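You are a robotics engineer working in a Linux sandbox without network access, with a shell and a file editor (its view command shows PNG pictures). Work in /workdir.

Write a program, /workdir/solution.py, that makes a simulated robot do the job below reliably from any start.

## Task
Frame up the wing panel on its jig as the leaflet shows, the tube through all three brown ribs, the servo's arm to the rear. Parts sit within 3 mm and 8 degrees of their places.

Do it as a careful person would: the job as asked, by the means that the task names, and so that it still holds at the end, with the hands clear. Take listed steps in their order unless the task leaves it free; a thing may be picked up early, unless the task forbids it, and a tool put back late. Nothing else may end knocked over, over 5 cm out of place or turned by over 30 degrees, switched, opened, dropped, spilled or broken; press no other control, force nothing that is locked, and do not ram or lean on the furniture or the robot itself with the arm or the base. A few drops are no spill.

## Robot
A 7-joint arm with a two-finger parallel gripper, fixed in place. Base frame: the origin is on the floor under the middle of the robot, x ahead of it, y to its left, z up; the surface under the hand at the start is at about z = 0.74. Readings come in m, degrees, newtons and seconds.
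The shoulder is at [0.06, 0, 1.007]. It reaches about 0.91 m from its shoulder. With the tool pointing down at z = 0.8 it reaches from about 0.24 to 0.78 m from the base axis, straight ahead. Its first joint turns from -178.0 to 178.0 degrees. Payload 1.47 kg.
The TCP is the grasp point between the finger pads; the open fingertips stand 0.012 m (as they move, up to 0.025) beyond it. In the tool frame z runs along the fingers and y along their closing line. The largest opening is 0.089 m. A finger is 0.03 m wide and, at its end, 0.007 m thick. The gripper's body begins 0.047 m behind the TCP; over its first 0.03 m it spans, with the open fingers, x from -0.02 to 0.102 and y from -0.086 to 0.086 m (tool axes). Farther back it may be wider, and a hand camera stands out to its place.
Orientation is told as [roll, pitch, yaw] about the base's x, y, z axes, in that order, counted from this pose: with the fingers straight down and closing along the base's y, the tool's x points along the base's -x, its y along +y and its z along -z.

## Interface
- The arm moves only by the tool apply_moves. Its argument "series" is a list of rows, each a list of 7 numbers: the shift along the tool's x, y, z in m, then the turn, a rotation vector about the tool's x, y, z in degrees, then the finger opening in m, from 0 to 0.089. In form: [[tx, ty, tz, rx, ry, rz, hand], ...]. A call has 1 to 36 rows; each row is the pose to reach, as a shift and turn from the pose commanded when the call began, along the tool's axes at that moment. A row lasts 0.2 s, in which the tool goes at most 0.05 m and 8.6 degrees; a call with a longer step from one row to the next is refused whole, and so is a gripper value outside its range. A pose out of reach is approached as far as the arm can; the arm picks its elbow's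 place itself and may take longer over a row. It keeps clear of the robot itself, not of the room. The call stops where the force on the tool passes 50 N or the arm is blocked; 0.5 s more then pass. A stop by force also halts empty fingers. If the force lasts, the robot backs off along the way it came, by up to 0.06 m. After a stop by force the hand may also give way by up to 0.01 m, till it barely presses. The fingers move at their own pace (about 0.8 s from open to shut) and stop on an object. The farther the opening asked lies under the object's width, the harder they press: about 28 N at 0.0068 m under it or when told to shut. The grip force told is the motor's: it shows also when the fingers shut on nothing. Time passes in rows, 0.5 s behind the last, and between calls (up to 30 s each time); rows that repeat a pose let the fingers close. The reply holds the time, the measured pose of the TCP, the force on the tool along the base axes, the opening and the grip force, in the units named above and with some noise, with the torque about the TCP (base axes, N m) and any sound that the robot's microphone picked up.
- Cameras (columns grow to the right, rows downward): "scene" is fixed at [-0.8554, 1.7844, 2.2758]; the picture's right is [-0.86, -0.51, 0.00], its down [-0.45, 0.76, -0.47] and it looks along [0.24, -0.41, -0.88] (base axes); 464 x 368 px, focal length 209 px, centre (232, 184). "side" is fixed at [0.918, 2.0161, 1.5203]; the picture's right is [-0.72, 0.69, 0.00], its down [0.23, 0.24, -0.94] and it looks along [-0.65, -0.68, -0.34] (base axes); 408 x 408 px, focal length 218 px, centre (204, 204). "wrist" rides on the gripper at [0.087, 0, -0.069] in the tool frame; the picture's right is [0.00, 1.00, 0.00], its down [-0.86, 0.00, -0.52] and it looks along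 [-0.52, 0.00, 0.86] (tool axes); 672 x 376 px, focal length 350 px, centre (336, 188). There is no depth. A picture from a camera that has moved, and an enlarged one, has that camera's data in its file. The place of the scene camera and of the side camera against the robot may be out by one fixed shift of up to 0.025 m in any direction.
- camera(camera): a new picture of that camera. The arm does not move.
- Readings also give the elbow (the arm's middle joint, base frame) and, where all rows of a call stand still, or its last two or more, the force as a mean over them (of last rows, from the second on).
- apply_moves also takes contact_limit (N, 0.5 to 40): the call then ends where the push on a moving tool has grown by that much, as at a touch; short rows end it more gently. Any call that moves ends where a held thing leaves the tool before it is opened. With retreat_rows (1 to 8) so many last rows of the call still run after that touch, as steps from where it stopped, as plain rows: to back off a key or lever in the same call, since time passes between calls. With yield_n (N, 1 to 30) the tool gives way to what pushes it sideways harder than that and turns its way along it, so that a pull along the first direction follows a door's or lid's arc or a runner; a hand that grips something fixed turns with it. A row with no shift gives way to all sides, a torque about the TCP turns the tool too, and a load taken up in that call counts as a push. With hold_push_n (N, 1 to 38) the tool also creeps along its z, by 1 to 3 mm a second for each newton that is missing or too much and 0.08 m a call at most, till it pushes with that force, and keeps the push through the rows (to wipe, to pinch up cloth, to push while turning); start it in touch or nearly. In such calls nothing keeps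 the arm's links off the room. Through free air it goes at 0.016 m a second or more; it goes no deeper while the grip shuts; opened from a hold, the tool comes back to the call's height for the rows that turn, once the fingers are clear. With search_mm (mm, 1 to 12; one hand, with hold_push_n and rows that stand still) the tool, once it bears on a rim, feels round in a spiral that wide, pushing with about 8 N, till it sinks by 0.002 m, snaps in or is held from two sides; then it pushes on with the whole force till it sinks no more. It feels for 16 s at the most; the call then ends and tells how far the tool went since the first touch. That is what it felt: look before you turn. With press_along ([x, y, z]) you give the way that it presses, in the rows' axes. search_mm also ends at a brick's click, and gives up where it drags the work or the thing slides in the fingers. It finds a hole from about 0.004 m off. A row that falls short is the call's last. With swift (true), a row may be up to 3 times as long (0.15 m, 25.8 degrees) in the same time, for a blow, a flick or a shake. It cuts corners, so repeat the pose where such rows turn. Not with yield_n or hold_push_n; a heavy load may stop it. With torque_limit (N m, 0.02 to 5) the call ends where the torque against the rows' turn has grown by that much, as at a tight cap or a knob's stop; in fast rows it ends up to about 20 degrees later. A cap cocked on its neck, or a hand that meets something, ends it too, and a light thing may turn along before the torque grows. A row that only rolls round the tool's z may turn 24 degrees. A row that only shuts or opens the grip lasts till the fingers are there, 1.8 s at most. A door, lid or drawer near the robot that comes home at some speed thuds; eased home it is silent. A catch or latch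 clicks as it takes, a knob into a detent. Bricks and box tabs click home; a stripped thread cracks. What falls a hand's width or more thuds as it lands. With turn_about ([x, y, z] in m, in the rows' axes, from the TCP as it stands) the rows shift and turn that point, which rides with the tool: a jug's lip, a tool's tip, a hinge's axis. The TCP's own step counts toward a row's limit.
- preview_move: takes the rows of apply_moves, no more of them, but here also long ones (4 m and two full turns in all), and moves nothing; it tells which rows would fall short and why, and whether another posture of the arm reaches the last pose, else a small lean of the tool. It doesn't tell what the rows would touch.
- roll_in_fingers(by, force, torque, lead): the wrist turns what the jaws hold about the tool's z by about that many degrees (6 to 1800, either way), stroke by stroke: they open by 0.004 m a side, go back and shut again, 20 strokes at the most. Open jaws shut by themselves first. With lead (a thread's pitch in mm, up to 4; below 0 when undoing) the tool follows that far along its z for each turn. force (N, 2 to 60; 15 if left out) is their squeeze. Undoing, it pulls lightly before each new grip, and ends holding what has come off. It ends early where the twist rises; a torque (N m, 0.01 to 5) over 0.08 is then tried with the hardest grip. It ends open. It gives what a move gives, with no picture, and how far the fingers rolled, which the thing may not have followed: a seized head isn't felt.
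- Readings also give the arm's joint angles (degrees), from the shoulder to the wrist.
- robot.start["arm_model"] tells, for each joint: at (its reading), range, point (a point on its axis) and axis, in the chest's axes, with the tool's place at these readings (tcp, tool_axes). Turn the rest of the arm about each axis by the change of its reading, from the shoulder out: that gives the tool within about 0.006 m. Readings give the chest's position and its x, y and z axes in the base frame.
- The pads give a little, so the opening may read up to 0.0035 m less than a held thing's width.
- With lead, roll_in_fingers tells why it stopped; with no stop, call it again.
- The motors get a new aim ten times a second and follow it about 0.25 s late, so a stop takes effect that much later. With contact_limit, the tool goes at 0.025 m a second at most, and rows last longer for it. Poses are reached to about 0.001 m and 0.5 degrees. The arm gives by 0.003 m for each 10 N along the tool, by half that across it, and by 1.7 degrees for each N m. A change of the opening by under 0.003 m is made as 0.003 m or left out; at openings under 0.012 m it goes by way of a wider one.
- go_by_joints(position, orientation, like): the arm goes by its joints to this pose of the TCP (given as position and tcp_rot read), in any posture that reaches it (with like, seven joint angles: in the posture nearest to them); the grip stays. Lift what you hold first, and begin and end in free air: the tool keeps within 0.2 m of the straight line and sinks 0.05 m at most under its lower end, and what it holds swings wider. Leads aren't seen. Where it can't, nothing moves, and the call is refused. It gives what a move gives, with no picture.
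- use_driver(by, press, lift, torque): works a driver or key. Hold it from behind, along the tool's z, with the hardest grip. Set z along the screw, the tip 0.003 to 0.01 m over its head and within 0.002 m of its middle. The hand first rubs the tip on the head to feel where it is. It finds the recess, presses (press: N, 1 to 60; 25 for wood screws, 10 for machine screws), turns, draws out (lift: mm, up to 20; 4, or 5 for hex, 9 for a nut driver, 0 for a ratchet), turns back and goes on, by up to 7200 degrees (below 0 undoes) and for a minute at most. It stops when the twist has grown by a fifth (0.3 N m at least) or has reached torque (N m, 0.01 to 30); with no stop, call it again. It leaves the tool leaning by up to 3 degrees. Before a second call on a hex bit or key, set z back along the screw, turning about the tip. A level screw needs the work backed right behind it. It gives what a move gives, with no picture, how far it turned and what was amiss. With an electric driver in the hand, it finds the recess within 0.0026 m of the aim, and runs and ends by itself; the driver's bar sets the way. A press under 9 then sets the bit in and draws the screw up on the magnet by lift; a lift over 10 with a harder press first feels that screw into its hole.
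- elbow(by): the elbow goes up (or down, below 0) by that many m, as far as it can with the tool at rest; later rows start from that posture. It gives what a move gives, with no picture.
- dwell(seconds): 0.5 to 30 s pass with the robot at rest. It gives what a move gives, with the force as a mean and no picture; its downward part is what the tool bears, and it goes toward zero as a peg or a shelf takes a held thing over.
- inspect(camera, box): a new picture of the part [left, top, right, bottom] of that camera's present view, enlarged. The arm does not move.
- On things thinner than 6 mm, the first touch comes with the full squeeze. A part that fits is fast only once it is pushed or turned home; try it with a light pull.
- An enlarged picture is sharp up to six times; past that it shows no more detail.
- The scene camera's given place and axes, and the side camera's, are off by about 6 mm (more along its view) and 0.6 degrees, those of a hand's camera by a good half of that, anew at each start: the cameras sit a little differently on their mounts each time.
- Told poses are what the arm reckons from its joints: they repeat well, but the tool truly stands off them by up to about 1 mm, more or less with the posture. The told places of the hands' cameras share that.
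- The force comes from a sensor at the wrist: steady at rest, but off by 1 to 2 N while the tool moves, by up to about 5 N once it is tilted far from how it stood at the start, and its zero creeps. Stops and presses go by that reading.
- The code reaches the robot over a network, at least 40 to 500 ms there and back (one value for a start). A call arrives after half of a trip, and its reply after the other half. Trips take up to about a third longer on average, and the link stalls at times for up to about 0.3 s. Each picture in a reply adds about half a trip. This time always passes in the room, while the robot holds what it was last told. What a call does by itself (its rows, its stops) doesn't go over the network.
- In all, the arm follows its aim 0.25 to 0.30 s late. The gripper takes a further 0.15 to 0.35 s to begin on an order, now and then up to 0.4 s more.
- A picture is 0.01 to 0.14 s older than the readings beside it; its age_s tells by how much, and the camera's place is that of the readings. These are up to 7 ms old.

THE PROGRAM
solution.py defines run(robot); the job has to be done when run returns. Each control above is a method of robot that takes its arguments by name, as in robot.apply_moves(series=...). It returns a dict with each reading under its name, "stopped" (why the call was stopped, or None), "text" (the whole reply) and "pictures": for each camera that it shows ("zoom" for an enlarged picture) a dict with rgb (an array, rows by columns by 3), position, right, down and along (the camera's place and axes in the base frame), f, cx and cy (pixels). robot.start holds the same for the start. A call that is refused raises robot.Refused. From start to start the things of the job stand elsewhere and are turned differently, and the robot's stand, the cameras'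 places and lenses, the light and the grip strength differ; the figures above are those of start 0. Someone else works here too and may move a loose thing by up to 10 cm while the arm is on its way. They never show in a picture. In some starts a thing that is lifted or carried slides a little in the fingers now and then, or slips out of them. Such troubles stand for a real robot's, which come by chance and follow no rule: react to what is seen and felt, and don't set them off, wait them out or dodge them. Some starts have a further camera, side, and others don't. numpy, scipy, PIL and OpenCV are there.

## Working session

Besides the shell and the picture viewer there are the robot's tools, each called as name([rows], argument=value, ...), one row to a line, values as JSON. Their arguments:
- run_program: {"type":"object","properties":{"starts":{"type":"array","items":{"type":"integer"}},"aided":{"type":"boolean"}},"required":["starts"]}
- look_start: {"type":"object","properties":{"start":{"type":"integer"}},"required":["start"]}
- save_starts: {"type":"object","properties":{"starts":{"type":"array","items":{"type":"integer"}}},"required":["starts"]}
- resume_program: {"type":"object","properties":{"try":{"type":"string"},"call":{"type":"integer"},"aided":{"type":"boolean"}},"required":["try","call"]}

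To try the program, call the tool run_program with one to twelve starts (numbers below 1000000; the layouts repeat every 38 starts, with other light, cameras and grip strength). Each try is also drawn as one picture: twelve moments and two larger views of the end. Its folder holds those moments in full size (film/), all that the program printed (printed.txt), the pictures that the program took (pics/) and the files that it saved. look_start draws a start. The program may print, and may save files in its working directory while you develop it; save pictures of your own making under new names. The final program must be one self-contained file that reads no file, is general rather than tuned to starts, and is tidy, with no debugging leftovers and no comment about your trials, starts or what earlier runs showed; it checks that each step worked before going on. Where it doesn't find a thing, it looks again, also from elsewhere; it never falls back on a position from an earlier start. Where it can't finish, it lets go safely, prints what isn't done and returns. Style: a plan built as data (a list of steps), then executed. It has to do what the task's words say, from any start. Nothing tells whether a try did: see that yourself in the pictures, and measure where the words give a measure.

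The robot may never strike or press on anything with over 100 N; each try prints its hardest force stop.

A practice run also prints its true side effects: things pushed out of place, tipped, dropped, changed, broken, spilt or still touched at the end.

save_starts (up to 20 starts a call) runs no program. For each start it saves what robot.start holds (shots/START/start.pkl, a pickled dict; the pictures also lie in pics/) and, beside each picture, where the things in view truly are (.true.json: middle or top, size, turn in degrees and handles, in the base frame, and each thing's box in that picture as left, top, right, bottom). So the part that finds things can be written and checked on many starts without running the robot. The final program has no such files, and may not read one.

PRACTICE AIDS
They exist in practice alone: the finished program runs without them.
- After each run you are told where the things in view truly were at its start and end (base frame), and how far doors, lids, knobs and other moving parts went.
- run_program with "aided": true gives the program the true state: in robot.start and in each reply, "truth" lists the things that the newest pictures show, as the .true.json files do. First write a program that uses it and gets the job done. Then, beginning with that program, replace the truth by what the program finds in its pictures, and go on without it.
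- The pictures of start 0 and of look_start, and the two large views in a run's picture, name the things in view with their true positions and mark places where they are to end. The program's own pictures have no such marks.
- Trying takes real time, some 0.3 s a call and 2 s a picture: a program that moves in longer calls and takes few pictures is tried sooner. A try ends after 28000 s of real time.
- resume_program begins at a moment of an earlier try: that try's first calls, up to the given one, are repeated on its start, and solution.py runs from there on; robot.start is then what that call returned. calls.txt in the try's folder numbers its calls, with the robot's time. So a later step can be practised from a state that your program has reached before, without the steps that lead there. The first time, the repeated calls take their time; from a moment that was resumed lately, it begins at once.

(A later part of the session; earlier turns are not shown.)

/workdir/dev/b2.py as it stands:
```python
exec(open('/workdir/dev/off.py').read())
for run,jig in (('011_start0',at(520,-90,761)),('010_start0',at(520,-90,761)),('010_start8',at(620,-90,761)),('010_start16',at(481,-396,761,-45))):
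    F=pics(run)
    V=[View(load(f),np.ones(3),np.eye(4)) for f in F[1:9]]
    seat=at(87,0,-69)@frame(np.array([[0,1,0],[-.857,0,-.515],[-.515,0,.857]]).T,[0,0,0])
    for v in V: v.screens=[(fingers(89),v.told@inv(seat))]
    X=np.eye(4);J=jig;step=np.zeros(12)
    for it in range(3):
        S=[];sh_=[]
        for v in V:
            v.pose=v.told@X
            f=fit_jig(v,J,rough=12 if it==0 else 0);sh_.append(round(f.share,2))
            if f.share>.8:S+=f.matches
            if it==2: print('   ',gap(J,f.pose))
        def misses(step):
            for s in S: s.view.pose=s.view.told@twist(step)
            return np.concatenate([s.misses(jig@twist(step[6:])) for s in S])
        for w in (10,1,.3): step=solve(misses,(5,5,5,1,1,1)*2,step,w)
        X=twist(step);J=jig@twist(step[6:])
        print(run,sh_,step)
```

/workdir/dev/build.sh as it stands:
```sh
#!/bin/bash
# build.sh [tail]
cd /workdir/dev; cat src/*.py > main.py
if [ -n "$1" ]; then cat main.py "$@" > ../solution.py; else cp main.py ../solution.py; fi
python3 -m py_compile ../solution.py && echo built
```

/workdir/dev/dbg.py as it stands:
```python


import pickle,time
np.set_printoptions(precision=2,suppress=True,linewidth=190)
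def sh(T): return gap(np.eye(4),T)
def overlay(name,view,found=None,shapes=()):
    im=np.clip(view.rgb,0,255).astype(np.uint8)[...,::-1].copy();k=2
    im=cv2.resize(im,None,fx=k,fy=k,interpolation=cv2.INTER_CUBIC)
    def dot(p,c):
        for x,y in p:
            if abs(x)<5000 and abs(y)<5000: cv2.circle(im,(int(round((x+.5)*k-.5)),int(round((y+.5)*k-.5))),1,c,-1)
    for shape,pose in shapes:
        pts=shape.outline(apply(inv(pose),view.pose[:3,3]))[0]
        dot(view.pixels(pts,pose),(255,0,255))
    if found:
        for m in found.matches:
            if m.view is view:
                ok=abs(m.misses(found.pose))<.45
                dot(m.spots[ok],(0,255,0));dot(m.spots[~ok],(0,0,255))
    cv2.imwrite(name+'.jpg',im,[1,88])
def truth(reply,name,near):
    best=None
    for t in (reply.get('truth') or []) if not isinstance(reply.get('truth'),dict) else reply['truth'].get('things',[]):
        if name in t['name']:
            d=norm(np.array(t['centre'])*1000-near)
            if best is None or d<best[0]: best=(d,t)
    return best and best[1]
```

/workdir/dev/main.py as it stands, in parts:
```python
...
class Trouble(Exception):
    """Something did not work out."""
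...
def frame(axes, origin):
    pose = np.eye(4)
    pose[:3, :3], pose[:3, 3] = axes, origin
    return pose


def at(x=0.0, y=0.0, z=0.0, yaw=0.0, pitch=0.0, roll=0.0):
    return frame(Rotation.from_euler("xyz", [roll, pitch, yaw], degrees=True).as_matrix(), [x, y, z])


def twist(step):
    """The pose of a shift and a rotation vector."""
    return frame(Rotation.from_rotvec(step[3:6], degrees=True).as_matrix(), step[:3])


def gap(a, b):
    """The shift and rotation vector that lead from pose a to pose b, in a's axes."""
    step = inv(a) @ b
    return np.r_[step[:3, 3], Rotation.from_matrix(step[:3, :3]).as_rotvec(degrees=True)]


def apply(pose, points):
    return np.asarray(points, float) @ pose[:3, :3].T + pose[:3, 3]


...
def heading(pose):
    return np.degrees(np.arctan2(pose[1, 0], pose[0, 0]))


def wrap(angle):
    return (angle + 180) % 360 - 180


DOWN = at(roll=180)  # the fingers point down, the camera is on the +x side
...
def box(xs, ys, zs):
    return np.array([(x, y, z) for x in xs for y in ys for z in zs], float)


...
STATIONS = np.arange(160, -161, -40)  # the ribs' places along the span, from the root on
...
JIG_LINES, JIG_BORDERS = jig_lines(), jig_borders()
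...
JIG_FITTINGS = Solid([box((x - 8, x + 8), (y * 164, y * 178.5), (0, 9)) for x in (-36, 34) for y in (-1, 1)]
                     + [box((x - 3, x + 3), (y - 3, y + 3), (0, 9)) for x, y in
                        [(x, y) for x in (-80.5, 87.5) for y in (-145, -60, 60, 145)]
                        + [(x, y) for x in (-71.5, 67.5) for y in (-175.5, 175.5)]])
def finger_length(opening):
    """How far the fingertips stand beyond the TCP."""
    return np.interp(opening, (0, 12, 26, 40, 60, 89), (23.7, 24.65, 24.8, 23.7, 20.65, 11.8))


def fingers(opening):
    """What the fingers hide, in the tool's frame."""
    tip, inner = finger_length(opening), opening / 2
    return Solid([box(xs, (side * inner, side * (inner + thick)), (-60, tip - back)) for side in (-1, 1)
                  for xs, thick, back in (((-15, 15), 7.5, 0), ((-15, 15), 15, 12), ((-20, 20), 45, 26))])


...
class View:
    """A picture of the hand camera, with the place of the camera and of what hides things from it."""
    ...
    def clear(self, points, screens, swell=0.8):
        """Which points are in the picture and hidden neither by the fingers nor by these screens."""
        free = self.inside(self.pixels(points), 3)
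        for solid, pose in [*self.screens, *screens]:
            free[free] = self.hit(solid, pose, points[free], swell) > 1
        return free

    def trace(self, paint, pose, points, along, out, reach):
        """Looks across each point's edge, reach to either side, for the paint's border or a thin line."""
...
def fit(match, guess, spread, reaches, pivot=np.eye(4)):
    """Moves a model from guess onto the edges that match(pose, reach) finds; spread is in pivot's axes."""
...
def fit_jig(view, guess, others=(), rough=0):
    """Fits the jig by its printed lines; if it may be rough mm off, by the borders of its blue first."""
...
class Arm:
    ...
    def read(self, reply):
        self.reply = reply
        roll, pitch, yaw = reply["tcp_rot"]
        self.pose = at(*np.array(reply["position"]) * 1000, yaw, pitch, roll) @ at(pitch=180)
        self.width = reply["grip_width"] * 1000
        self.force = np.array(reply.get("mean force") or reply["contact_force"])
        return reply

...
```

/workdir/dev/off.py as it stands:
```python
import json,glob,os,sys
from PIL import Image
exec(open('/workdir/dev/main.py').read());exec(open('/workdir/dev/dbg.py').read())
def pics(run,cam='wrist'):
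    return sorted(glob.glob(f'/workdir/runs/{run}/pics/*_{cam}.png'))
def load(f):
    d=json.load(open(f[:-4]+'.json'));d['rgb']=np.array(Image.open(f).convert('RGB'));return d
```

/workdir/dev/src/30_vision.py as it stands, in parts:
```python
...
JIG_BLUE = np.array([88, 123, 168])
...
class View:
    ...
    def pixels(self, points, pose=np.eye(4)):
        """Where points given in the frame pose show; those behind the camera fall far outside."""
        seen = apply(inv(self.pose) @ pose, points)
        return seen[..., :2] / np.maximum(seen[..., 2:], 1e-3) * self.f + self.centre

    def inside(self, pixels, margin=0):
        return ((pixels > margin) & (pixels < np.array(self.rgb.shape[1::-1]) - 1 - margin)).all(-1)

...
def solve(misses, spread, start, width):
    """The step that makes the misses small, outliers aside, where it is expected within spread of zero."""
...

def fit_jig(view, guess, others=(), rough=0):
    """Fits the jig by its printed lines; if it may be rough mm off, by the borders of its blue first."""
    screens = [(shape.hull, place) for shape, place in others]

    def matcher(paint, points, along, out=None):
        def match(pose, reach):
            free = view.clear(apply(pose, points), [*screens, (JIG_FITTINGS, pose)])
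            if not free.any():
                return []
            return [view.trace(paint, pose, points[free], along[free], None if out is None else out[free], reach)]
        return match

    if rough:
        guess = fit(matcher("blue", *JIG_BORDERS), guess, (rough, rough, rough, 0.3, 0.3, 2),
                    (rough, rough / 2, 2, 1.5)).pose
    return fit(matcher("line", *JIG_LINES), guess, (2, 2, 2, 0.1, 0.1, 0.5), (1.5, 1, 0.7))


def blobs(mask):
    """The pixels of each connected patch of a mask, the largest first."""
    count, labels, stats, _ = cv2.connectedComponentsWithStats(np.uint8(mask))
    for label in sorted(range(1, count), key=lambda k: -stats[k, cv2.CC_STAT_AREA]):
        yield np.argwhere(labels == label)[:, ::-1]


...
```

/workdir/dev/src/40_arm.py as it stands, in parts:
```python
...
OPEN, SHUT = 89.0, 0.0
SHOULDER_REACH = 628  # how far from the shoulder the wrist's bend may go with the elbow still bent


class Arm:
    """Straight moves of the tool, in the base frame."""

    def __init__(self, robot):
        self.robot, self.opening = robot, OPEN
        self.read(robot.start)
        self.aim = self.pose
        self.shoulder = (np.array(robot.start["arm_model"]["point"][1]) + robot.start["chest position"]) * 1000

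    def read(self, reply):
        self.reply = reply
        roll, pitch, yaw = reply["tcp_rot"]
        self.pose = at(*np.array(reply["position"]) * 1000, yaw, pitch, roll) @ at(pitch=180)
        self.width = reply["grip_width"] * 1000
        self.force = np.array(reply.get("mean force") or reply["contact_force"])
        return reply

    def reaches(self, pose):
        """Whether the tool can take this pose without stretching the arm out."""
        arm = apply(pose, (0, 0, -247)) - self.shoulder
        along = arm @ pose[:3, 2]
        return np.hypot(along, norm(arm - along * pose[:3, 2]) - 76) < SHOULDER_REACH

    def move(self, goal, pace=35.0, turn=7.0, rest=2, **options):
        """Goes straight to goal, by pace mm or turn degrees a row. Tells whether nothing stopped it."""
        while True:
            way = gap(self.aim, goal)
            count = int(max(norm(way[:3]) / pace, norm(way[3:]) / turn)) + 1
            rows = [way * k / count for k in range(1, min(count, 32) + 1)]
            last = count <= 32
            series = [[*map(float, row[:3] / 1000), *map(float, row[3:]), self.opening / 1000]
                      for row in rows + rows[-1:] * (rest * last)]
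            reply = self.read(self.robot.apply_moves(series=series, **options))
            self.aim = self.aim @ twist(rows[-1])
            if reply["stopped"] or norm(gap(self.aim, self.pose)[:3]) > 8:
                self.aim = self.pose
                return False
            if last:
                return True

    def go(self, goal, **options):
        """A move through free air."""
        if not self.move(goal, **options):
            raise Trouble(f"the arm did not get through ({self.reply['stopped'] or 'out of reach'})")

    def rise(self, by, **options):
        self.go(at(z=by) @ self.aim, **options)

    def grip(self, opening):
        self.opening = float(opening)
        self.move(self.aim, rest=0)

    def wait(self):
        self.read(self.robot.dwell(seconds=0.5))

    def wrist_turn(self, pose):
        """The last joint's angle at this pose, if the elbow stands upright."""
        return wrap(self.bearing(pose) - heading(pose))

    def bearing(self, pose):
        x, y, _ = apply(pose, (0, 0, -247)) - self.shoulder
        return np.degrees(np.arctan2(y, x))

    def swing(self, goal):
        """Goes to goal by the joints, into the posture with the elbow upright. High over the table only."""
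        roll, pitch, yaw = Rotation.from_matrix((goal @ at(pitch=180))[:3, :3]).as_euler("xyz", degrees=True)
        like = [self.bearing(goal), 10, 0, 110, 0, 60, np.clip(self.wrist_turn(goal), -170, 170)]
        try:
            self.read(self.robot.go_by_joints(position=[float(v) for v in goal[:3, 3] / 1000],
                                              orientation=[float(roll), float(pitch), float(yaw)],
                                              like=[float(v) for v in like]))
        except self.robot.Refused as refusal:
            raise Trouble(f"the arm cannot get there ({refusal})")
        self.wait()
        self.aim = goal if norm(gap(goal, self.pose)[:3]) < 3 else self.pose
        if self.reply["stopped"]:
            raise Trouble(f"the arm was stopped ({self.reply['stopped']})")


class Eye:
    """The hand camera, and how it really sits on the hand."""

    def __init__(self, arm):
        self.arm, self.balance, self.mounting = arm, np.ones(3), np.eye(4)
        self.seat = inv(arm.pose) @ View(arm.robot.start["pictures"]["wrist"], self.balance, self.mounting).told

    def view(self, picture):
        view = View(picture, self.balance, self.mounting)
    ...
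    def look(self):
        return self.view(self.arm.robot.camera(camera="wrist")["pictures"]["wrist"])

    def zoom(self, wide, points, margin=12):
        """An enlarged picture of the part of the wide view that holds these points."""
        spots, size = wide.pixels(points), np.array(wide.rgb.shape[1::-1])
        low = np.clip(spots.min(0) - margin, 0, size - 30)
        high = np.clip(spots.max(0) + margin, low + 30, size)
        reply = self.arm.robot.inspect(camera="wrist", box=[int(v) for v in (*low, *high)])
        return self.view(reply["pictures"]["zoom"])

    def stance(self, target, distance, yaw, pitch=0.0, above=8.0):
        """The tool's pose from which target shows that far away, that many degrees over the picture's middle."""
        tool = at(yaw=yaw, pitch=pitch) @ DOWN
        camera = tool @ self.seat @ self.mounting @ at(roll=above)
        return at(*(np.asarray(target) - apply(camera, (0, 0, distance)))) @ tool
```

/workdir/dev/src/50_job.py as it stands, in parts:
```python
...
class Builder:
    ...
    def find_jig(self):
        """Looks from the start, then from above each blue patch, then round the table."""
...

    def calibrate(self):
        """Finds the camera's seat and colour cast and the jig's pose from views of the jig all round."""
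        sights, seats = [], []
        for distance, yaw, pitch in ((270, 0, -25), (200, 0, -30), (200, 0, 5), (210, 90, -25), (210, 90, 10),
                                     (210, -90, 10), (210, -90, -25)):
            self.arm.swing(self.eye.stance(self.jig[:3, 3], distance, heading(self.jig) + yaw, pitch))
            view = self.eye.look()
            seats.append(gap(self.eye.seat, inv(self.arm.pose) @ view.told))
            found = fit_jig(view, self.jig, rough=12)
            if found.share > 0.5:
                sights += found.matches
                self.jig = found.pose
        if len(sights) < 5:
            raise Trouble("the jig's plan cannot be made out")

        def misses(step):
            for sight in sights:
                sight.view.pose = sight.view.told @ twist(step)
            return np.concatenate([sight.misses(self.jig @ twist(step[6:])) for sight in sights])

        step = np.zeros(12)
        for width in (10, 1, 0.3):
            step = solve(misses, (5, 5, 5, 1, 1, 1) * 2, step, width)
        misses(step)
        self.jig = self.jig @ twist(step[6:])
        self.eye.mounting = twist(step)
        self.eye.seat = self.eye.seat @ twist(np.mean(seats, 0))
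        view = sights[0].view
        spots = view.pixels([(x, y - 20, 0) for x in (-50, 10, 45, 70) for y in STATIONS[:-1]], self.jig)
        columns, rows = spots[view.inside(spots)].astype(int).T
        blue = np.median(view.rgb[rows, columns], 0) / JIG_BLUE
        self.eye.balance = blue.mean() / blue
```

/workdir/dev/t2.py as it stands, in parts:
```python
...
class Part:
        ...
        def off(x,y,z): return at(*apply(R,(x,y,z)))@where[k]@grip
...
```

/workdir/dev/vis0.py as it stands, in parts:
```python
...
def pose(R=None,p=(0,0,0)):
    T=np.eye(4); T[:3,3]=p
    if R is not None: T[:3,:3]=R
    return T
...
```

```bash
cd /workdir; head -50 runs/012_start3/printed.txt | cut -c1-170; for s in 0 1 2; do echo == $s; grep -E "seat" runs/012_start$s/printed.txt | cut -c1-110; done
```

```text
JIG [669.97 -41.59 761.19   0.18  -0.06  -1.21]
0 tall slotted spar
   pitch 0 fit 0.8 501 [ 3.89 -0.76  2.78 -0.83  0.27  0.03]
   src truth-model [ 0.9  1.8 -2.2] (0.0, 0) w 14.4 t 42.4
   down True [ 0.01 -0.4  -0.26 -0.25  0.11  0.01]
   held [-0.47 -0.5  -0.4   0.15  0.12 -0.49] 3.0 25.5
   lift truth-model [ 1.5  0.5 -2.5] (-1.0, 1) w 2.7 t 50.7
   hover truth-model [ 0.1  0.4 -2.2] (-91.0, 0) w 2.7 t 56.4
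   jig 1.0 245 [ 0.38 -1.14 -0.21 -0.02  0.24  0.02] inhand 0.99 283 [-0.    0.14  0.   -0.   -0.   -1.07]
   seat False [-0.75  0.71 11.04  0.27  0.06 -0.47] [0.4 0.  0.8] [ 0.2  -0.02  0.45] stopped in row 10: the force on the tool changed by as much 
   end truth-model [-0.4  1.   3.9] (-90.0, 2) w 14.1 t 64.2
1 low slotted spar
   pitch 0 fit 0.78 517 [ 1.33 -0.82  2.88 -1.27  0.    0.07]
   src truth-model [ 4.2  1.8 -2.2] (0.0, 0) w 14.1 t 74.7
   down True [ 1.14  0.26  0.35  0.08 -0.16  0.15]
   held [-1.01 -0.74  0.52 -0.18 -0.25 -0.35] 3.0 24.5
   lift truth-model [ 4.3  1.1 -2.7] (-1.0, 1) w 2.7 t 83.0
   hover truth-model [-0.2 -2.4 -1.8] (-91.0, 0) w 2.7 t 88.7
   jig 0.95 189 [0.51 0.31 0.14 0.04 0.2  0.01] inhand 0.86 287 [-0.    0.17  0.   -0.   -0.   -1.1 ]
   seat False [ 0.73 -0.94 11.03 -0.06 -0.17  0.  ] [0.5 0.  0.4] [ 0.21  0.13 -0.01] stopped in row 10: the force on the tool changed by as much 
   end truth-model [-0.5 -2.   4.7] (-90.0, 2) w 14.1 t 96.6
2 root rib
   pitch 0 fit 0.81 280 [-4.01 -2.09 -0.22 -0.5   0.03  0.12]
   src truth-model [-0.8  1.2 -1.1] (-90.0, 0) w 14.1 t 105.5
   down True [-0.45  0.13  0.41 -0.08 -0.23 -0.09]
   held [ 0.47  0.26  0.31  0.58 -0.02 -0.09] 2.7 24.9
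   lift truth-model [-0.6  1.5 -0.4] (-91.0, 1) w 2.7 t 114.0
   hover truth-model [-0.9  1.3 -0.4] (-91.0, 1) w 2.7 t 117.9
   jig 0.92 90 [-3.12  0.05 -0.09 -0.08  0.15 -0.07] inhand 0.96 55 [ 0.    0.26 -0.   -0.   -0.   -0.56]
   seat False [ 0.06  0.84  3.69  0.1  -0.01 -0.08] [ 0.1  0.1 -0.1] [-0.24  0.26 -0.21] stopped in row 23: the force on the tool changed by as much 
   end truth-model [-0.5  1.4  3.1] (-91.0, 3) w 14.1 t 128.5
3 root rib
   pitch 6 fit 0.82 236 [-5.73  1.48 -1.81 -0.24  0.3   0.19]
   src truth-model [-0.7  1.2  0.1] (-90.0, 0) w 14.1 t 136.0
   down True [-0.01  0.22  0.27 -0.21 -0.06 -0.32]
   held [ 0.02  0.36  0.27  0.25 -0.06 -0.29] 2.7 24.7
   lift truth-model [-0.3  1.7  0.6] (-90.0, 0) w 2.7 t 144.7
   hover truth-model [-0.1  1.2  0.7] (-91.0, 0) w 2.7 t 148.9
   jig 0.98 173 [-2.35 -0.13 -0.48 -0.15  0.13 -0.01] inhand 0.93 55 [ 0.    0.09  0.   -0.   -0.   -0.3 ]
   seat False [ 0.97 -0.26  5.51  0.17  0.17 -0.26] [ 0.1  0.1 -0.3] [-0.29  0.37 -0.06] stopped in row 24: the force on the tool changed by as much 
   end truth-model [-0.2  1.6  4.7] (-91.0, 4) w 14.1 t 159.4
4 root rib
   pitch 0 fit 0.76 259 [-3.89 -2.07 -1.58 -0.44  0.29  0.05]
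   src truth-model [-3.3  1.2 -0.1] (-90.0, 0) w 14.1 t 167.2
   down True [ 0.43  0.18 -0.22 -0.05 -0.17 -0.26]
   held [-0.34  0.22 -0.23  0.05 -0.17 -0.26] 2.7 25.4
   lift truth-model [-2.7  1.6 -0.1] (-91.0, 0) w 3.0 t 175.6
   hover truth-model [-2.9  1.4 -0.1] (-91.0, 0) w 3.0 t 180.1
   jig 1.0 198 [-1.32  0.1  -0.16 -0.21  0.13  0.02] inhand 0.81 67 [ 0.    0.64  0.   -0.   -0.   -0.91]
   seat True [ 1.65  0.5   3.93  0.24 -0.43 -0.22] [ 0.4 -0.4  8. ] [ 0.21 -0.38  8.05] None
== 0
   seat False [ 0.64  1.07  5.7   0.39 -0.03  0.1 ] [0.  0.1 0.9] [ 0.46 -0.07  0.54] stopped in row 13: the f
   seat False [-0.95 -0.08 11.3   0.31  0.08  0.18] [ 0.4 -0.5  0.1] [ 0.28 -0.35  0.1 ] stopped in row 8: the
   seat True [ 0.05  0.5  -0.19  0.29 -0.05 -0.13] [-1.2 -0.3  3.7] [-1.08 -0.28  3.62] None
   seat True [ 0.72  0.44  0.72  0.21 -0.09  0.2 ] [-1.7 -0.2  4.6] [-1.53 -0.19  4.54] None
   seat True [ 0.22  0.05 -0.26  0.01 -0.15  0.15] [-1.8  1.1  4.1] [-1.73  1.12  4.07] None
   seat True [ 1.13 -0.02  0.12 -0.02 -0.07  0.13] [-1.5 -0.1  4.6] [-1.38 -0.07  4.49] None
   seat True [ 1.13  0.27  0.49  0.08 -0.19  0.19] [-1.5  0.7  6.2] [-1.65  0.64  6.06] None
   seat True [ 0.21 -0.05  0.4   0.18 -0.07  0.3 ] [-1.6  1.2  5.8] [-1.42  1.02  5.67] None
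   seat False [ 0.43  0.45  6.39  0.2   0.26 -0.05] [-0.1 -0.2  1.3] [-0.2  -0.27  0.41] stopped in row 22: th
   seat True [ 0.39 -0.25  0.37  0.   -0.19  0.17] [-1.9  0.6  4.6] [-1.79  0.52  4.49] None
   seat True [ 0.36  0.18  0.14 -0.08 -0.28  0.22] [-0.8 -0.2  3.5] [-0.72 -0.21  3.46] None
   seat False [ 0.57  0.19  4.28 -0.19 -0.41  0.09] [-0.5 -0.4  1.6] [ 0.69 -0.52  1.31] stopped in row 17: th
   seat False [-0.76  0.45  3.59  0.01 -0.23 -0.21] [-0.7 -0.9  2. ] [ 0.   -0.71  0.81] stopped in row 23: th
   seat True [-0.35  0.82 -1.49  0.11  0.48 -0.11] [-1.1 -0.3  3.3] [-0.52 -0.45  2.85] None
== 1
   seat False [-0.15  0.75  4.24  0.    0.12  0.09] [0.2 0.  0.4] [0.07 0.09 0.27] stopped in row 16: the forc
   seat True [ 0.29  0.43  0.08 -0.   -0.13 -0.21] [-0.5  0.2  4.3] [-0.32  0.25  4.2 ] None
   seat False [0.29 0.07 6.85 0.12 0.22 0.16] [ 0.1 -0.6  0.6] [ 0.11 -0.33  0.46] stopped in row 22: the forc
   seat False [-0.06  0.34  5.58 -0.05 -0.06 -0.14] [0.  0.3 0.3] [ 0.13  0.11 -0.09] stopped in row 23: the f
   seat False [ 0.49  0.18  5.16  0.04 -0.01 -0.17] [-0.2  0.  -0.5] [-0.17  0.02 -0.57] stopped in row 22: th
   seat True [ 1.28 -0.41  2.35 -0.25 -0.1   0.01] [-2.4 -0.3  7.5] [-2.54 -0.21  7.42] None
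   seat True [ 0.81 -0.25  1.96 -0.16 -0.02  0.1 ] [-0.7 -0.1  5. ] [-0.54 -0.32  5.1 ] None
   seat True [ 0.93 -0.07  1.65 -0.13  0.48 -0.3 ] [-1.5  0.2  4.7] [-1.34  0.33  4.58] None
   seat True [ 0.25 -0.21  1.28  0.04  0.15  0.09] [-0.1 -1.1  3.7] [-0.12 -0.97  3.92] None
   seat True [ 0.49 -0.59  0.56 -0.18  0.2   0.12] [-1.9  0.8  3.1] [-1.79  0.98  3.02] None
   seat True [ 0.5  -0.57  0.27  0.01 -0.24  0.17] [-1.5  1.2  2.9] [-1.36  1.05  2.92] None
   seat False [ 0.21  0.64  5.31 -0.04 -0.03 -0.21] [ 0.8  0.6 -0.6] [ 0.69  0.53 -0.75] stopped in row 16: th
   seat True [-0.1   0.9  -0.12  0.15  0.14 -0.17] [ 0.9 -1.2  2.9] [ 0.9  -1.19  2.81] None
   seat True [ 0.53  0.91 -0.1  -0.04 -0.41 -0.06] [-0.5  0.7  3.6] [-0.41  0.48  3.5 ] None
== 2
   seat True [ 0.21  0.6  -1.68  0.2   0.02 -0.02] [0.6 0.  0.2] [ 0.51 -0.1   0.  ] None
   seat False [ 0.5   0.57  4.6   0.08 -0.01 -0.12] [-1.   0.5  0.9] [-0.74  0.27  0.85] stopped in row 15: th
   seat True [ 1.06  0.25  3.48  0.13 -0.48  0.19] [-1.8  0.   7.9] [-1.71 -0.17  7.71] None
   seat True [ 0.42  0.31  0.05  0.09 -0.13 -0.14] [-0.4 -0.4  3.4] [-0.51 -0.42  3.27] None
   seat True [ 0.27  0.04  0.45 -0.01 -0.03 -0.02] [-1.7 -1.4  3.9] [-1.59 -1.26  3.74] None
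   seat True [ 0.68 -0.14  0.1   0.08 -0.26 -0.04] [-1.3 -0.9  3.2] [-1.11 -1.09  3.1 ] None
   seat True [ 0.55 -0.06  0.46  0.18 -0.21 -0.22] [-1.3 -0.4  3.2] [-1.11 -0.38  3.2 ] None
   seat True [ 0.82  0.11  0.08  0.16 -0.14 -0.16] [-2.1 -0.6  3.8] [-1.35 -0.51  3.5 ] None
   seat True [ 0.13  0.12 -0.71 -0.31 -0.01 -0.  ] [-0.8 -1.1  1.8] [-0.23 -0.96  1.97] None
   seat True [ 0.46 -0.5   0.89  0.26 -0.17  0.16] [-1.  -0.4  3. ] [-0.98 -0.39  2.94] None
   seat True [ 0.4   0.39 -0.31  0.01 -0.14 -0.03] [-2.9 -0.7  2.9] [-2.69 -0.64  2.99] None
   seat True [-0.12  0.38  1.    0.12  0.08 -0.  ] [-1.3 -0.2  3.4] [-1.16 -0.33  3.27] None
   seat False [-0.56  1.13 13.3   0.12 -0.04 -0.37] [-0.5 -0.3 -0.3] [-0.5  -0.23  0.03] stopped in row 14: th
   seat True [-0.3   0.52 -0.41  0.02  0.56 -0.23] [-0.2 -0.8  2.9] [-0.36 -0.74  2.93] None
```

```bash
cd /workdir; sed -i "s/^for run,jig in .*/for run,jig in (('012_start3',at(670,-40,761)),('012_start2',at(670,-90,761)),('012_start1',at(620,-140,761)),('012_start0',at(520,-90,761))):/; s/sh_.append(round(f.share,2))/sh_.append(float(round(f.share,2)))/" dev/b2.py; python3 dev/b2.py; head -30 runs/012_start3/calls.txt | tr '\n' ';'
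```

```text
012_start3 [0.63, 0.98, 1.0, 1.0, 1.0, 0.85, 0.99, 1.0] [ 0.97 -0.89 -3.69  0.12 -0.47  0.94 -0.03 -1.59  0.19  0.18 -0.06 -1.22]
012_start3 [0.63, 0.98, 1.0, 1.0, 1.0, 0.84, 0.99, 1.0] [ 0.97 -0.88 -3.69  0.12 -0.47  0.93 -0.03 -1.59  0.19  0.18 -0.07 -1.21]
    [-0.22  1.26 -0.17  0.04  0.05  0.03]
    [-0.02 -0.11  0.06  0.19  0.11  0.01]
    [-0.06 -0.8   0.23  0.25  0.07 -0.01]
    [-0.17  0.38 -0.26 -0.27  0.1   0.1 ]
    [ 0.22  0.06  0.14 -0.01  0.21  0.06]
    [-0.23 -0.05 -0.42  0.02 -0.18  0.08]
    [0.54 0.02 0.2  0.06 0.43 0.1 ]
    [-0.1  -0.29 -0.55  0.03  0.05 -0.01]
012_start3 [0.64, 0.98, 1.0, 1.0, 1.0, 0.85, 0.99, 1.0] [ 0.98 -0.88 -3.69  0.12 -0.47  0.92 -0.03 -1.59  0.19  0.18 -0.06 -1.21]
012_start2 [0.68, 1.0, 1.0, 1.0, 1.0, 0.91, 1.0, 0.99] [-0.49 -0.31 -3.89  0.47 -0.32  0.33 -0.21  2.29  0.54  0.17  0.02 -0.39]
012_start2 [0.68, 1.0, 1.0, 1.0, 1.0, 0.9, 1.0, 1.0] [-0.49 -0.29 -3.89  0.48 -0.32  0.33 -0.21  2.29  0.54  0.17  0.01 -0.38]
    [-0.09  0.76 -0.25 -0.    0.04  0.04]
    [-0.03  0.07  0.12 -0.    0.03 -0.02]
    [ 0.04 -0.65 -0.12  0.07 -0.03 -0.02]
    [-0.01  0.11 -0.06 -0.12 -0.01  0.08]
    [ 0.02 -0.06 -0.01 -0.01  0.06  0.06]
    [-0.14 -0.12 -0.49  0.03 -0.03  0.03]
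    [0.4  0.13 0.39 0.04 0.14 0.06]
    [-0.23 -0.11 -0.56  0.02  0.05  0.01]
012_start2 [0.69, 1.0, 1.0, 1.0, 1.0, 0.9, 1.0, 1.0] [-0.49 -0.29 -3.89  0.48 -0.32  0.33 -0.21  2.29  0.55  0.17  0.01 -0.39]
012_start1 [0.76, 0.98, 1.0, 0.99, 1.0, 0.86, 1.0, 0.98] [-3.89  2.75 -7.26  0.33  0.33  0.35 -0.7   1.27  0.5  -0.01  0.06 -0.12]
012_start1 [0.77, 0.98, 1.0, 0.99, 1.0, 0.87, 1.0, 1.0] [-3.89  2.74 -7.26  0.32  0.32  0.35 -0.7   1.27  0.5  -0.01  0.06 -0.12]
    [-0.27  0.08  0.16 -0.04  0.06  0.  ]
    [ 0.07  0.1   0.3  -0.    0.17 -0.  ]
    [-0.05 -0.19 -0.18  0.02  0.   -0.02]
    [ 0.08  0.11 -0.01 -0.04 -0.05  0.03]
    [ 0.03  0.01 -0.14 -0.04 -0.03  0.  ]
    [-0.08 -0.14 -0.06 -0.03 -0.09  0.01]
    [ 0.07  0.13 -0.01  0.08  0.08  0.01]
    [-0.08 -0.06 -0.09  0.07  0.02 -0.01]
012_start1 [0.77, 0.98, 1.0, 0.99, 1.0, 0.87, 1.0, 1.0] [-3.89  2.74 -7.26  0.32  0.32  0.35 -0.7   1.27  0.5  -0.01  0.06 -0.12]
012_start0 [0.64, 0.97, 1.0, 0.99, 0.99, 0.84, 1.0, 1.0] [ 0.59  2.08 -5.17 -0.03  0.1  -0.08 -1.37 -0.58  0.49 -0.03  0.11  0.17]
012_start0 [0.64, 0.97, 1.0, 0.99, 1.0, 0.84, 0.99, 1.0] [ 0.59  2.08 -5.17 -0.03  0.1  -0.09 -1.37 -0.59  0.49 -0.03  0.11  0.18]
    [-0.35 -0.33 -0.18 -0.06  0.07  0.02]
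    [ 0.02  0.19  0.14 -0.08  0.1   0.02]
    [-0.09  0.02 -0.12 -0.08 -0.   -0.03]
    [-0.07 -0.07  0.08  0.03  0.01  0.  ]
    [ 0.    0.09 -0.   -0.03 -0.02  0.01]
    [ 0.11 -0.03 -0.32 -0.04  0.04 -0.01]
    [ 0.07 -0.02 -0.05  0.09 -0.   -0.  ]
    [ 0.02 -0.25 -0.01  0.05  0.07 -0.02]
012_start0 [0.64, 0.97, 1.0, 0.99, 1.0, 0.84, 0.99, 1.0] [ 0.58  2.08 -5.18 -0.03  0.11 -0.09 -1.37 -0.59  0.5  -0.03  0.11  0.18]
1 3.6 s go_by_joints;2 4.6 s dwell;3 4.7 s camera;4 6.0 s go_by_joints;5 7.1 s dwell;6 7.1 s camera;7 8.8 s go_by_joints;8 9.9 s dwell;9 9.9 s camera;10 12.0 s go_by_joints;11 13.1 s dwell;12 13.1 s camera;13 16.1 s go_by_joints;14 17.1 s dwell;15 17.1 s camera;16 18.6 s go_by_joints;17 19.7 s dwell;18 19.7 s camera;19 23.7 s go_by_joints;20 24.8 s dwell;21 24.8 s camera;22 27.1 s go_by_joints;23 28.1 s dwell;24 28.2 s camera;25 32.1 s go_by_joints;26 33.1 s dwell;27 35.5 s apply_moves;28 37.7 s apply_moves;29 37.8 s camera;30 39.4 s apply_moves;
```

```bash
cd /workdir; cat > dev/b3.py <<'E'
exec(open('/workdir/dev/off.py').read())
from scipy.optimize import least_squares
seat=at(87,0,-69)@frame(np.array([[0,1,0],[-.857,0,-.515],[-.515,0,.857]]).T,[0,0,0])
for run,jig in (('012_start3',at(670,-40,761)),('012_start2',at(670,-90,761)),('012_start1',at(620,-140,761)),('012_start0',at(520,-90,761)),('010_start8',at(620,-90,761)),('010_start16',at(481,-396,761,-45))):
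    F=pics(run)
    V=[View(load(f),np.ones(3),np.eye(4)) for f in F[2:9]]
    C=[]
    for v in V:
        v.screens=[(fingers(89),v.told@inv(seat))]
        f=fit_jig(v,jig,rough=12)
        def match(pose,reach):
            free=v.clear(apply(pose,JIG_LINES[0]),[(JIG_FITTINGS,pose)])
            return [v.trace('line',pose,JIG_LINES[0][free],JIG_LINES[1][free],None,reach)]
        f=fit(match,f.pose,(5,5,5,3,3,3),(1,.7,.7))
        C.append(f.pose)
    def res(p,w): return np.array([gap(jig@twist(p[6:]),v.told@twist(p)@inv(v.told)@c)*w for v,c in zip(V,C)])
    r=least_squares(lambda p:res(p,np.r_[.01,.01,.01,1,1,1]).ravel(),np.zeros(12))
    print(run,r.x);print(res(r.x,np.ones(6)))
E
python3 dev/b3.py
```

```text
012_start3 [ 0.57 -0.81 -3.92  0.12 -0.23  0.04 -0.03 -1.73  0.34  0.22  0.12 -0.28]
[[-0.11 -0.12  0.18  0.02  0.01 -0.01]
 [-0.18 -0.66  0.32  0.01 -0.09 -0.04]
 [-0.17  0.49 -0.2   0.   -0.05  0.05]
 [ 0.29  0.15  0.22 -0.04  0.05  0.03]
 [-0.21  0.14 -0.33 -0.03  0.01 -0.02]
 [ 0.46  0.08  0.28  0.04  0.01  0.01]
 [-0.09 -0.08 -0.47  0.01  0.06 -0.02]]
012_start2 [-0.46 -0.35 -4.08  0.46 -0.29  0.08 -0.19  2.2   0.6   0.19  0.07 -0.12]
[[-0.06  0.16  0.24 -0.03  0.01 -0.04]
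 [ 0.   -0.57  0.    0.02 -0.09 -0.03]
 [ 0.06  0.18  0.02 -0.03 -0.04  0.04]
 [ 0.03  0.06  0.11 -0.04  0.05  0.04]
 [-0.14  0.08 -0.4   0.    0.04 -0.02]
 [ 0.35  0.11  0.46  0.04 -0.    0.  ]
 [-0.24 -0.02 -0.44  0.03  0.03 -0.  ]]
012_start1 [-3.73  3.09 -7.4   0.4   0.31  0.22 -0.69  1.25  0.65  0.02  0.05 -0.01]
[[ 0.13  0.14  0.35  0.    0.21  0.01]
 [-0.13 -0.21 -0.15  0.01 -0.07 -0.  ]
 [ 0.11  0.08  0.03  0.02 -0.13  0.01]
 [ 0.03 -0.01 -0.11 -0.02 -0.02  0.01]
 [-0.08 -0.07 -0.05  0.01 -0.   -0.02]
 [ 0.03  0.07 -0.01 -0.01  0.02 -0.01]
 [-0.1  -0.01 -0.06 -0.01 -0.   -0.  ]]
012_start0 [ 0.95  2.36 -5.25  0.02 -0.01  0.1  -1.38 -0.61  0.58 -0.    0.14 -0.03]
[[ 0.01  0.28  0.19 -0.02  0.09  0.03]
 [-0.18 -0.02 -0.1   0.01 -0.08 -0.01]
 [-0.08 -0.1   0.14 -0.01 -0.06 -0.01]
 [ 0.05  0.02  0.02 -0.01  0.03  0.02]
 [ 0.15 -0.02 -0.26 -0.01 -0.   -0.01]
 [ 0.05 -0.   -0.    0.02  0.   -0.01]
 [-0.   -0.15  0.02  0.01  0.03 -0.01]]
010_start8 [ 3.02 -1.58 -6.96  0.12 -0.03 -0.05  0.18 -2.24  1.09 -0.   -0.07 -0.16]
[[ 0.23  0.27  0.32 -0.02  0.05  0.01]
 [-0.08 -0.04  0.01  0.02 -0.04  0.02]
 [-0.12  0.16 -0.2  -0.04 -0.07 -0.02]
 [-0.01 -0.14 -0.06 -0.01  0.05  0.01]
 [ 0.19 -0.14 -0.09 -0.   -0.01 -0.01]
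 [-0.11 -0.17  0.01  0.03 -0.04 -0.01]
 [-0.09  0.06  0.01  0.03  0.06  0.  ]]
010_start16 [-1.99 -0.28  2.8  -0.27 -0.23  0.29  0.51  2.11  0.34  0.01  0.1  -0.  ]
[[-0.02  0.03  0.12 -0.07 -0.   -0.02]
 [-0.19  0.03 -0.14 -0.   -0.05  0.01]
 [ 0.09 -0.06 -0.04 -0.01 -0.09  0.03]
 [ 0.13  0.04  0.24 -0.01  0.09 -0.01]
 [-0.07 -0.03  0.09 -0.02  0.03 -0.01]
 [ 0.08  0.13 -0.22  0.06  0.02 -0.01]
 [-0.02 -0.14 -0.04  0.06  0.01  0.  ]]
```

```bash
cd /workdir; python3 - <<'E'
import pickle
d=pickle.load(open('shots/0/start.pkl','rb'))
print(d['arm_model']['range']); print([k for k in d])
E
python3 - <<'E'
p='/workdir/dev/src/40_arm.py';s=open(p).read()
a=s.index("class Arm:");b=s.index("class Eye:")
s=s[:a]+'''class Arm:
    """Moves of the tool, in the base frame. Each starts from the measured pose."""

    def __init__(self, robot):
        self.robot, self.opening = robot, OPEN
        self.read(robot.start)
        self.shoulder = (np.array(robot.start["arm_model"]["point"][1]) + robot.start["chest position"]) * 1000

    def read(self, reply):
        self.reply = reply
        roll, pitch, yaw = reply["tcp_rot"]
        self.pose = at(*np.array(reply["position"]) * 1000, yaw, pitch, roll) @ at(pitch=180)
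        self.width = reply["grip_width"] * 1000
        self.force = np.array(reply.get("mean force") or reply["contact_force"])

    def rows(self, steps, **options):
        """Runs steps (shift and rotation vector, in the tool's axes). Tells whether nothing stopped them."""
        series = [[*map(float, step[:3] / 1000), *map(float, step[3:]), self.opening / 1000] for step in steps]
        self.read(self.robot.apply_moves(series=series, **options))
        return not self.reply["stopped"]

    def move(self, goal, pace=35.0, turn=7.0, rest=1, **options):
        """Goes straight to goal, by pace mm or turn degrees a row. Tells whether it got there."""
        while True:
            start, way = self.pose, gap(self.pose, goal)
            count = int(max(norm(way[:3]) / pace, norm(way[3:]) / turn)) + 1
            steps = [way * k / count for k in range(1, min(count, 32) + 1)]
            if not self.rows(steps + steps[-1:] * rest, **options):
                return False
            if norm(gap(start @ twist(steps[-1]), self.pose)[:3]) > 10:
                return False
            if count <= 32:
                return True

    def go(self, goal, **options):
        """A move through free air."""
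        if not self.move(goal, **options):
            raise Trouble(f"the arm did not get through ({self.reply['stopped'] or 'out of reach'})")

    def rise(self, by, **options):
        self.go(at(z=by) @ self.pose, **options)

    def travel(self, goal):
        """A longer move, with the wrist turning the way round that its last joint allows."""
        now, then = self.reply["joint angles"][6], self.wrist_turn(goal)
        if abs(now - then) > 120:
            middle = at(*(self.pose[:3, 3] + goal[:3, 3]) / 2) @ DOWN
            self.go(middle @ at(yaw=(now + then) / 2 - self.wrist_turn(middle)), rest=0)
        self.go(goal)

    def press(self, force, steps):
        """Runs steps while the tool creeps downward till it bears with that force."""
        self.rows(steps, hold_push_n=force, press_along=[float(v) for v in -self.pose[2, :3]])

    def grip(self, opening):
        self.opening = float(opening)
        self.rows(np.zeros((1, 6)))

    def wait(self):
        self.read(self.robot.dwell(seconds=0.5))

    def reaches(self, pose):
        """Whether the tool can take this pose without stretching the arm out."""
        arm = apply(pose, WRIST) - self.shoulder
        along = arm @ pose[:3, 2]
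        return np.hypot(along, norm(arm - along * pose[:3, 2]) - 76) < SHOULDER_REACH

    def bearing(self, pose):
        x, y, _ = apply(pose, WRIST) - self.shoulder
        return np.degrees(np.arctan2(y, x))

    def wrist_turn(self, pose):
        """The last joint's angle at this pose, if the elbow stands upright."""
        return wrap(self.bearing(pose) - heading(pose))

    def swing(self, goal):
        """Goes to goal by the joints, into the posture with the elbow upright. High over the table only."""
        roll, pitch, yaw = Rotation.from_matrix((goal @ at(pitch=180))[:3, :3]).as_euler("xyz", degrees=True)
        like = [self.bearing(goal), 10, 0, 110, 0, 60, np.clip(self.wrist_turn(goal), -170, 170)]
        try:
            self.read(self.robot.go_by_joints(position=[float(v) for v in goal[:3, 3] / 1000],
                                              orientation=[float(roll), float(pitch), float(yaw)],
                                              like=[float(v) for v in like]))
        except self.robot.Refused as refusal:
            raise Trouble(f"the arm cannot get there ({refusal})")
        if self.reply["stopped"]:
            raise Trouble(f"the arm was stopped ({self.reply['stopped']})")
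        self.wait()


'''+s[b:]
s=s.replace("SHOULDER_REACH = 628 ","WRIST = (0, 0, -247)  # in the tool's frame\nSHOULDER_REACH = 628 ")
open(p,'w').write(s)

p='/workdir/dev/src/50_job.py';s=open(p).read()
a=s.index("    def calibrate(self):")
s=s[:a]+'''    def calibrate(self):
        """Finds the camera's seat and colour cast and the jig's pose from views of the jig all round."""
        sights, seats = [], []
        for y, distance, yaw, pitch in ((0, 270, 0, -25), (110, 190, 0, -10), (-110, 190, 0, -10), (0, 200, 0, -30),
                                        (0, 200, 0, 5), (0, 210, 90, -25), (0, 210, 90, 10), (0, 210, -90, 10),
                                        (0, 210, -90, -25)):
            self.arm.swing(self.eye.stance(apply(self.jig, (0, y, 0)), distance, heading(self.jig) + yaw, pitch))
            view = self.eye.look()
            seats.append(gap(self.eye.seat, inv(self.arm.pose) @ view.told))
            found = fit_jig(view, self.jig, rough=12)
            if found.share > 0.7:
                sights.append((view, inv(view.pose) @ found.pose))
                self.jig = found.pose
        if len(sights) < 6:
            raise Trouble("the jig's plan cannot be made out")

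        def misses(step):
            jig = self.jig @ twist(step[6:])
            return np.concatenate([gap(jig, view.told @ twist(step) @ seen) * (1, 1, 1, 5, 5, 5)
                                   for view, seen in sights])

        step = np.zeros(12)
        for width in (20, 1):
            step = solve(misses, (5, 5, 5, 1, 1, 1) * 2, step, width)
        self.jig = self.jig @ twist(step[6:])
        self.eye.mounting = twist(step)
        self.eye.seat = self.eye.seat @ twist(np.mean(seats, 0))
        view, seen = sights[0]
        spots = view.pixels([(x, y - 20, 0) for x in (-50, 10, 45, 70) for y in STATIONS[:-1]], view.pose @ seen)
        columns, rows = spots[view.inside(spots)].astype(int).T
        blue = np.median(view.rgb[rows, columns], 0) / JIG_BLUE
        self.eye.balance = blue.mean() / blue
'''
open(p,'w').write(s)

p='/workdir/dev/src/30_vision.py';s=open(p).read()
a=s.index("def fit_jig(");b=s.index("def blobs(")
s=s[:a]+'''def fit_jig(view, guess, others=(), rough=0):
    """Fits the jig by its printed lines and the borders of its blue. It may be rough mm off."""
    screens = [(shape.hull, place) for shape, place in others]

    def matcher(paint, points, along, out=None):
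        def match(pose, reach):
            free = view.clear(apply(pose, points), [*screens, (JIG_FITTINGS, pose)])
            if not free.any():
                return []
            return [view.trace(paint, pose, points[free], along[free], None if out is None else out[free], reach)]
        return match

    borders, lines = matcher("blue", *JIG_BORDERS), matcher("line", *JIG_LINES)
    if rough:
        guess = fit(borders, guess, (rough, rough, rough, 0.3, 0.3, 2), (rough, rough / 2, 2, 1.5)).pose
        return fit(lines, guess, (3, 3, 3, 1, 1, 1), (1.5, 1, 0.7, 0.7))
    return fit(lambda *place: lines(*place) + borders(*place), guess, (1, 1, 0.5, 0.05, 0.05, 0.2), (1.5, 1, 0.7))


'''+s[b:]
open(p,'w').write(s)
E
cat > dev/t3.py <<'E'

def run(robot):
    b=Builder(robot);a=b.arm;e=b.eye
    b.find_jig();b.calibrate();print('JIG',sh(b.jig),sh(e.mounting))
    a.swing(b.jig@at(0,0,120)@DOWN)
    a.grip(0)
    # look at an end block and a pin
    for nm,pt,yaw in (('blockA',(-36,171,5),-90),('blockB',(-36,171,5),90),('blockC',(34,-171,5),0),('pin',(-76,160,4),0)):
        a.travel(e.stance(apply(b.jig,pt),125,yaw,0,above=0)@at(z=-25))
        v=e.look();J=fit_jig(v,b.jig);print(nm,J.share,J.count,gap(b.jig,J.pose))
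        z=e.zoom(v,apply(J.pose,box((pt[0]-12,pt[0]+12),(pt[1]-12,pt[1]+18),(0,10))),0)
        pickle.dump((z.rgb,z.f,z.centre,inv(J.pose)@z.pose),open(nm+'.pkl','wb'))
    a.travel(b.jig@at(0,0,finger_length(0)+15)@DOWN)
    for n in (4,10,10):
        a.press(6,np.zeros((n,6)));print(a.reply['text']);print(sh(inv(b.jig)@a.pose))
    a.press(6,np.array([(np.cos(t),np.sin(t),0,0,0,0) for t in np.arange(12)*np.pi/3]+[np.zeros(6)]));print(a.reply['text'])
    a.rows(np.zeros((3,6)));print(a.reply['text'])
    a.rise(10);print(sh(inv(b.jig)@a.pose))
E
dev/build.sh dbg.py t3.py
```

```text
[[-175.0, 175.0], [-116.0, 118.0], [-175.0, 175.0], [-3.0, 181.0], [-175.0, 175.0], [-95.0, 178.0], [-175.0, 175.0]]
['stopped', 'text', 'time', 'position', 'tcp_rot', 'contact_force', 'moment', 'grip_width', 'gripper_force', 'joint angles', 'elbow', 'chest position', 'chest axes', 'pictures', 'arm_model']
built
```

run_program(starts=[3])

```text
start 3: the program ran to its end; ended at 70 s after 53 calls; force stops 0; side effects: none; picture: runs/013_start3/film.png
truly, at the start (base frame, m): tall slotted spar middle [0.65, -0.266, 0.757], turned 0.0 degrees; low slotted spar middle [0.65, -0.3, 0.755], turned 0.0 degrees; root rib middle [0.561, 0.298, 0.761], turned -90.0 degrees; root rib middle [0.726, 0.261, 0.761], turned -90.0 degrees; root rib middle [0.561, 0.187, 0.761], turned -90.0 degrees; wing rib middle [0.561, 0.335, 0.761], turned -90.0 degrees; wing rib middle [0.561, 0.261, 0.761], turned -90.0 degrees; wing rib middle [0.561, 0.224, 0.761], turned -90.0 degrees; wing rib middle [0.726, 0.335, 0.761], turned -90.0 degrees; wing rib middle [0.726, 0.298, 0.761], turned -90.0 degrees; wing rib middle [0.726, 0.224, 0.761], turned -90.0 degrees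; carbon joiner tube middle [0.52, 0.07, 0.761], turned -90.0 degrees; servo mount middle [0.473, -0.114, 0.759], turned -92.0 degrees; wing servo middle [0.498, -0.223, 0.764], turned -103.0 degrees; carbon top spar middle [0.65, -0.334, 0.762], turned 0.0 degrees; leading edge strip middle [0.65, -0.368, 0.766], turned 0.0 degrees
truly, at the end (base frame, m): tall slotted spar middle [0.65, -0.266, 0.757], turned 0.0 degrees; wing rib middle [0.561, 0.335, 0.761], turned -90.0 degrees; wing rib middle [0.726, 0.335, 0.761], turned -90.0 degrees; carbon top spar middle [0.65, -0.334, 0.762], turned 0.0 degrees; leading edge strip middle [0.65, -0.368, 0.766], turned 0.0 degrees; trailing edge strip middle [0.65, -0.414, 0.763], turned 0.0 degrees; wing jig middle [0.67, -0.04, 0.759], turned -90.0 degrees; green kit board middle [0.65, -0.04, 0.751], turned -90.0 degrees; wing panel leaflet middle [0.968, 0.08, 0.873], turned -93.0 degrees; motor arm middle [0.783, 0.214, 0.434], turned -90.0 degrees; quadcopter frame middle [0.905, -0.04, 0.44], turned -90.0 degrees
0.04]
pin 0.9663865546218487 230 [-0.47 -0.35 -0.98 -0.03 -0.04  0.03]
time: 59.1
position: [0.6694, -0.0419, 0.7884]
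tcp_rot: [-0.2, -0.3, 179.7]
contact_force: [0.1, 0.2, 0.3]
mean force: [0.18, 0.04, 0.19]
moment: [-0.03, 0.01, -0.01]
grip_width: 0.0
gripper_force: 22.8
joint angles: [-5.4, 39.3, 1.8, 91.5, -1.2, 49.5, -3.0]
elbow: [0.285, -0.0201, 1.2001]
joints allow a turn about the tool's z of: [210.0, -200.0]
chest position: [-0.0, 0.0, 1.007]
chest axes: [[1.0, 0.0, 0.0], [0.0, 1.0, 0.0], [0.0, 0.0, 1.0]]
[ -0.64  -0.05  27.22 179.98  -0.11  -0.27]
time: 61.7
position: [0.6699, -0.0421, 0.7849]
tcp_rot: [-0.2, -0.1, 179.7]
contact_force: [-2.5, 0.3, 6.4]
mean force: [-2.13, 0.18, 5.18]
moment: [-0.01, 0.05, 0.0]
grip_width: 0.0
gripper_force: 21.7
joint angles: [-5.4, 39.6, 1.7, 91.6, -1.3, 48.9, -3.0]
elbow: [0.2861, -0.0201, 1.199]
joints allow a turn about the tool's z of: [210.0, -200.0]
chest position: [-0.0002, 0.0, 1.007]
chest axes: [[1.0, 0.0, 0.0002], [0.0, 1.0, 0.0], [-0.0002, 0.0, 1.0]]
[ -0.13  -0.26  23.72 179.98  -0.11   0.04]
time: 64.3
position: [0.6699, -0.0422, 0.7849]
tcp_rot: [-0.2, -0.1, 179.7]
contact_force: [-2.1, 0.4, 6.0]
mean force: [-2.16, 0.31, 5.94]
moment: [0.04, 0.02, 0.0]
grip_width: 0.0
gripper_force: 22.2
joint angles: [-5.4, 39.6, 1.8, 91.7, -1.2, 48.8, -3.0]
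elbow: [0.2861, -0.0201, 1.199]
joints allow a turn about the tool's z of: [210.0, -200.0]
chest position: [-0.0002, 0.0, 1.007]
chest axes: [[1.0, 0.0, 0.0002], [0.0, 1.0, 0.0], [-0.0002, 0.0, 1.0]]
[ -0.13  -0.36  23.72 179.98  -0.11   0.04]
time: 67.4
position: [0.6702, -0.0422, 0.7849]
tcp_rot: [-0.2, -0.1, 179.7]
contact_force: [-2.0, 0.5, 6.1]
moment: [0.0, 0.02, -0.01]
grip_width: 0.0
gripper_force: 22.4
joint angles: [-5.4, 39.7, 1.7, 91.6, -1.2, 48.9, -3.0]
elbow: [0.2871, -0.0201, 1.1991]
joints allow a turn about the tool's z of: [210.0, -200.0]
chest position: [-0.0002, 0.0, 1.007]
chest axes: [[1.0, 0.0, 0.0002], [0.0, 1.0, 0.0], [-0.0002, 0.0, 1.0]]
time: 68.6
position: [0.6702, -0.0422, 0.7849]
tcp_rot: [-0.2, -0.1, 179.7]
contact_force: [-1.9, 0.6, 6.4]
mean force: [-1.95, 0.58, 6.36]
moment: [0.0, 0.05, 0.01]
grip_width: 0.0
gripper_force: 21.9
joint angles: [-5.4, 39.7, 1.7, 91.6, -1.2, 48.9, -3.0]
elbow: [0.2871, -0.0201, 1.1991]
joints allow a turn about the tool's z of: [210.0, -200.0]
chest position: [-0.0002, 0.0, 1.007]
chest axes: [[1.0, 0.0, 0.0002], [0.0, 1.0, 0.0], [-0.0002, 0.0, 1.0]]
[ -0.84   0.06  29.52 179.98  -0.11  -0.11]
```

```bash
cd /workdir/runs/013_start3; head -6 printed.txt; python3 - <<'E'
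import pickle,cv2,numpy as np
ims=[]
for n in ('blockA','blockB','blockC','pin'):
    rgb,f,c,P=pickle.load(open(n+'.pkl','rb'));ims.append(np.clip(rgb*1.2,0,255).astype(np.uint8)[...,::-1])
cv2.imwrite('/tmp/m.png',np.vstack([np.hstack(ims[:2]),np.hstack(ims[2:])]))
E
```

```text
JIG [669.98 -41.75 761.18   0.22   0.13  -0.23] [ 0.33 -0.85 -3.87  0.12 -0.2  -0.03]
blockA 0.9538461538461539 248 [ 0.14 -0.46 -0.45 -0.08  0.01 -0.  ]
blockB 0.9581881533101045 275 [-0.73 -0.29 -1.15 -0.03  0.09 -0.04]
blockC 0.9976415094339622 423 [ 0.27  0.42  0.56  0.04 -0.07  0.04]
pin 0.9663865546218487 230 [-0.47 -0.35 -0.98 -0.03 -0.04  0.03]
time: 59.1
```

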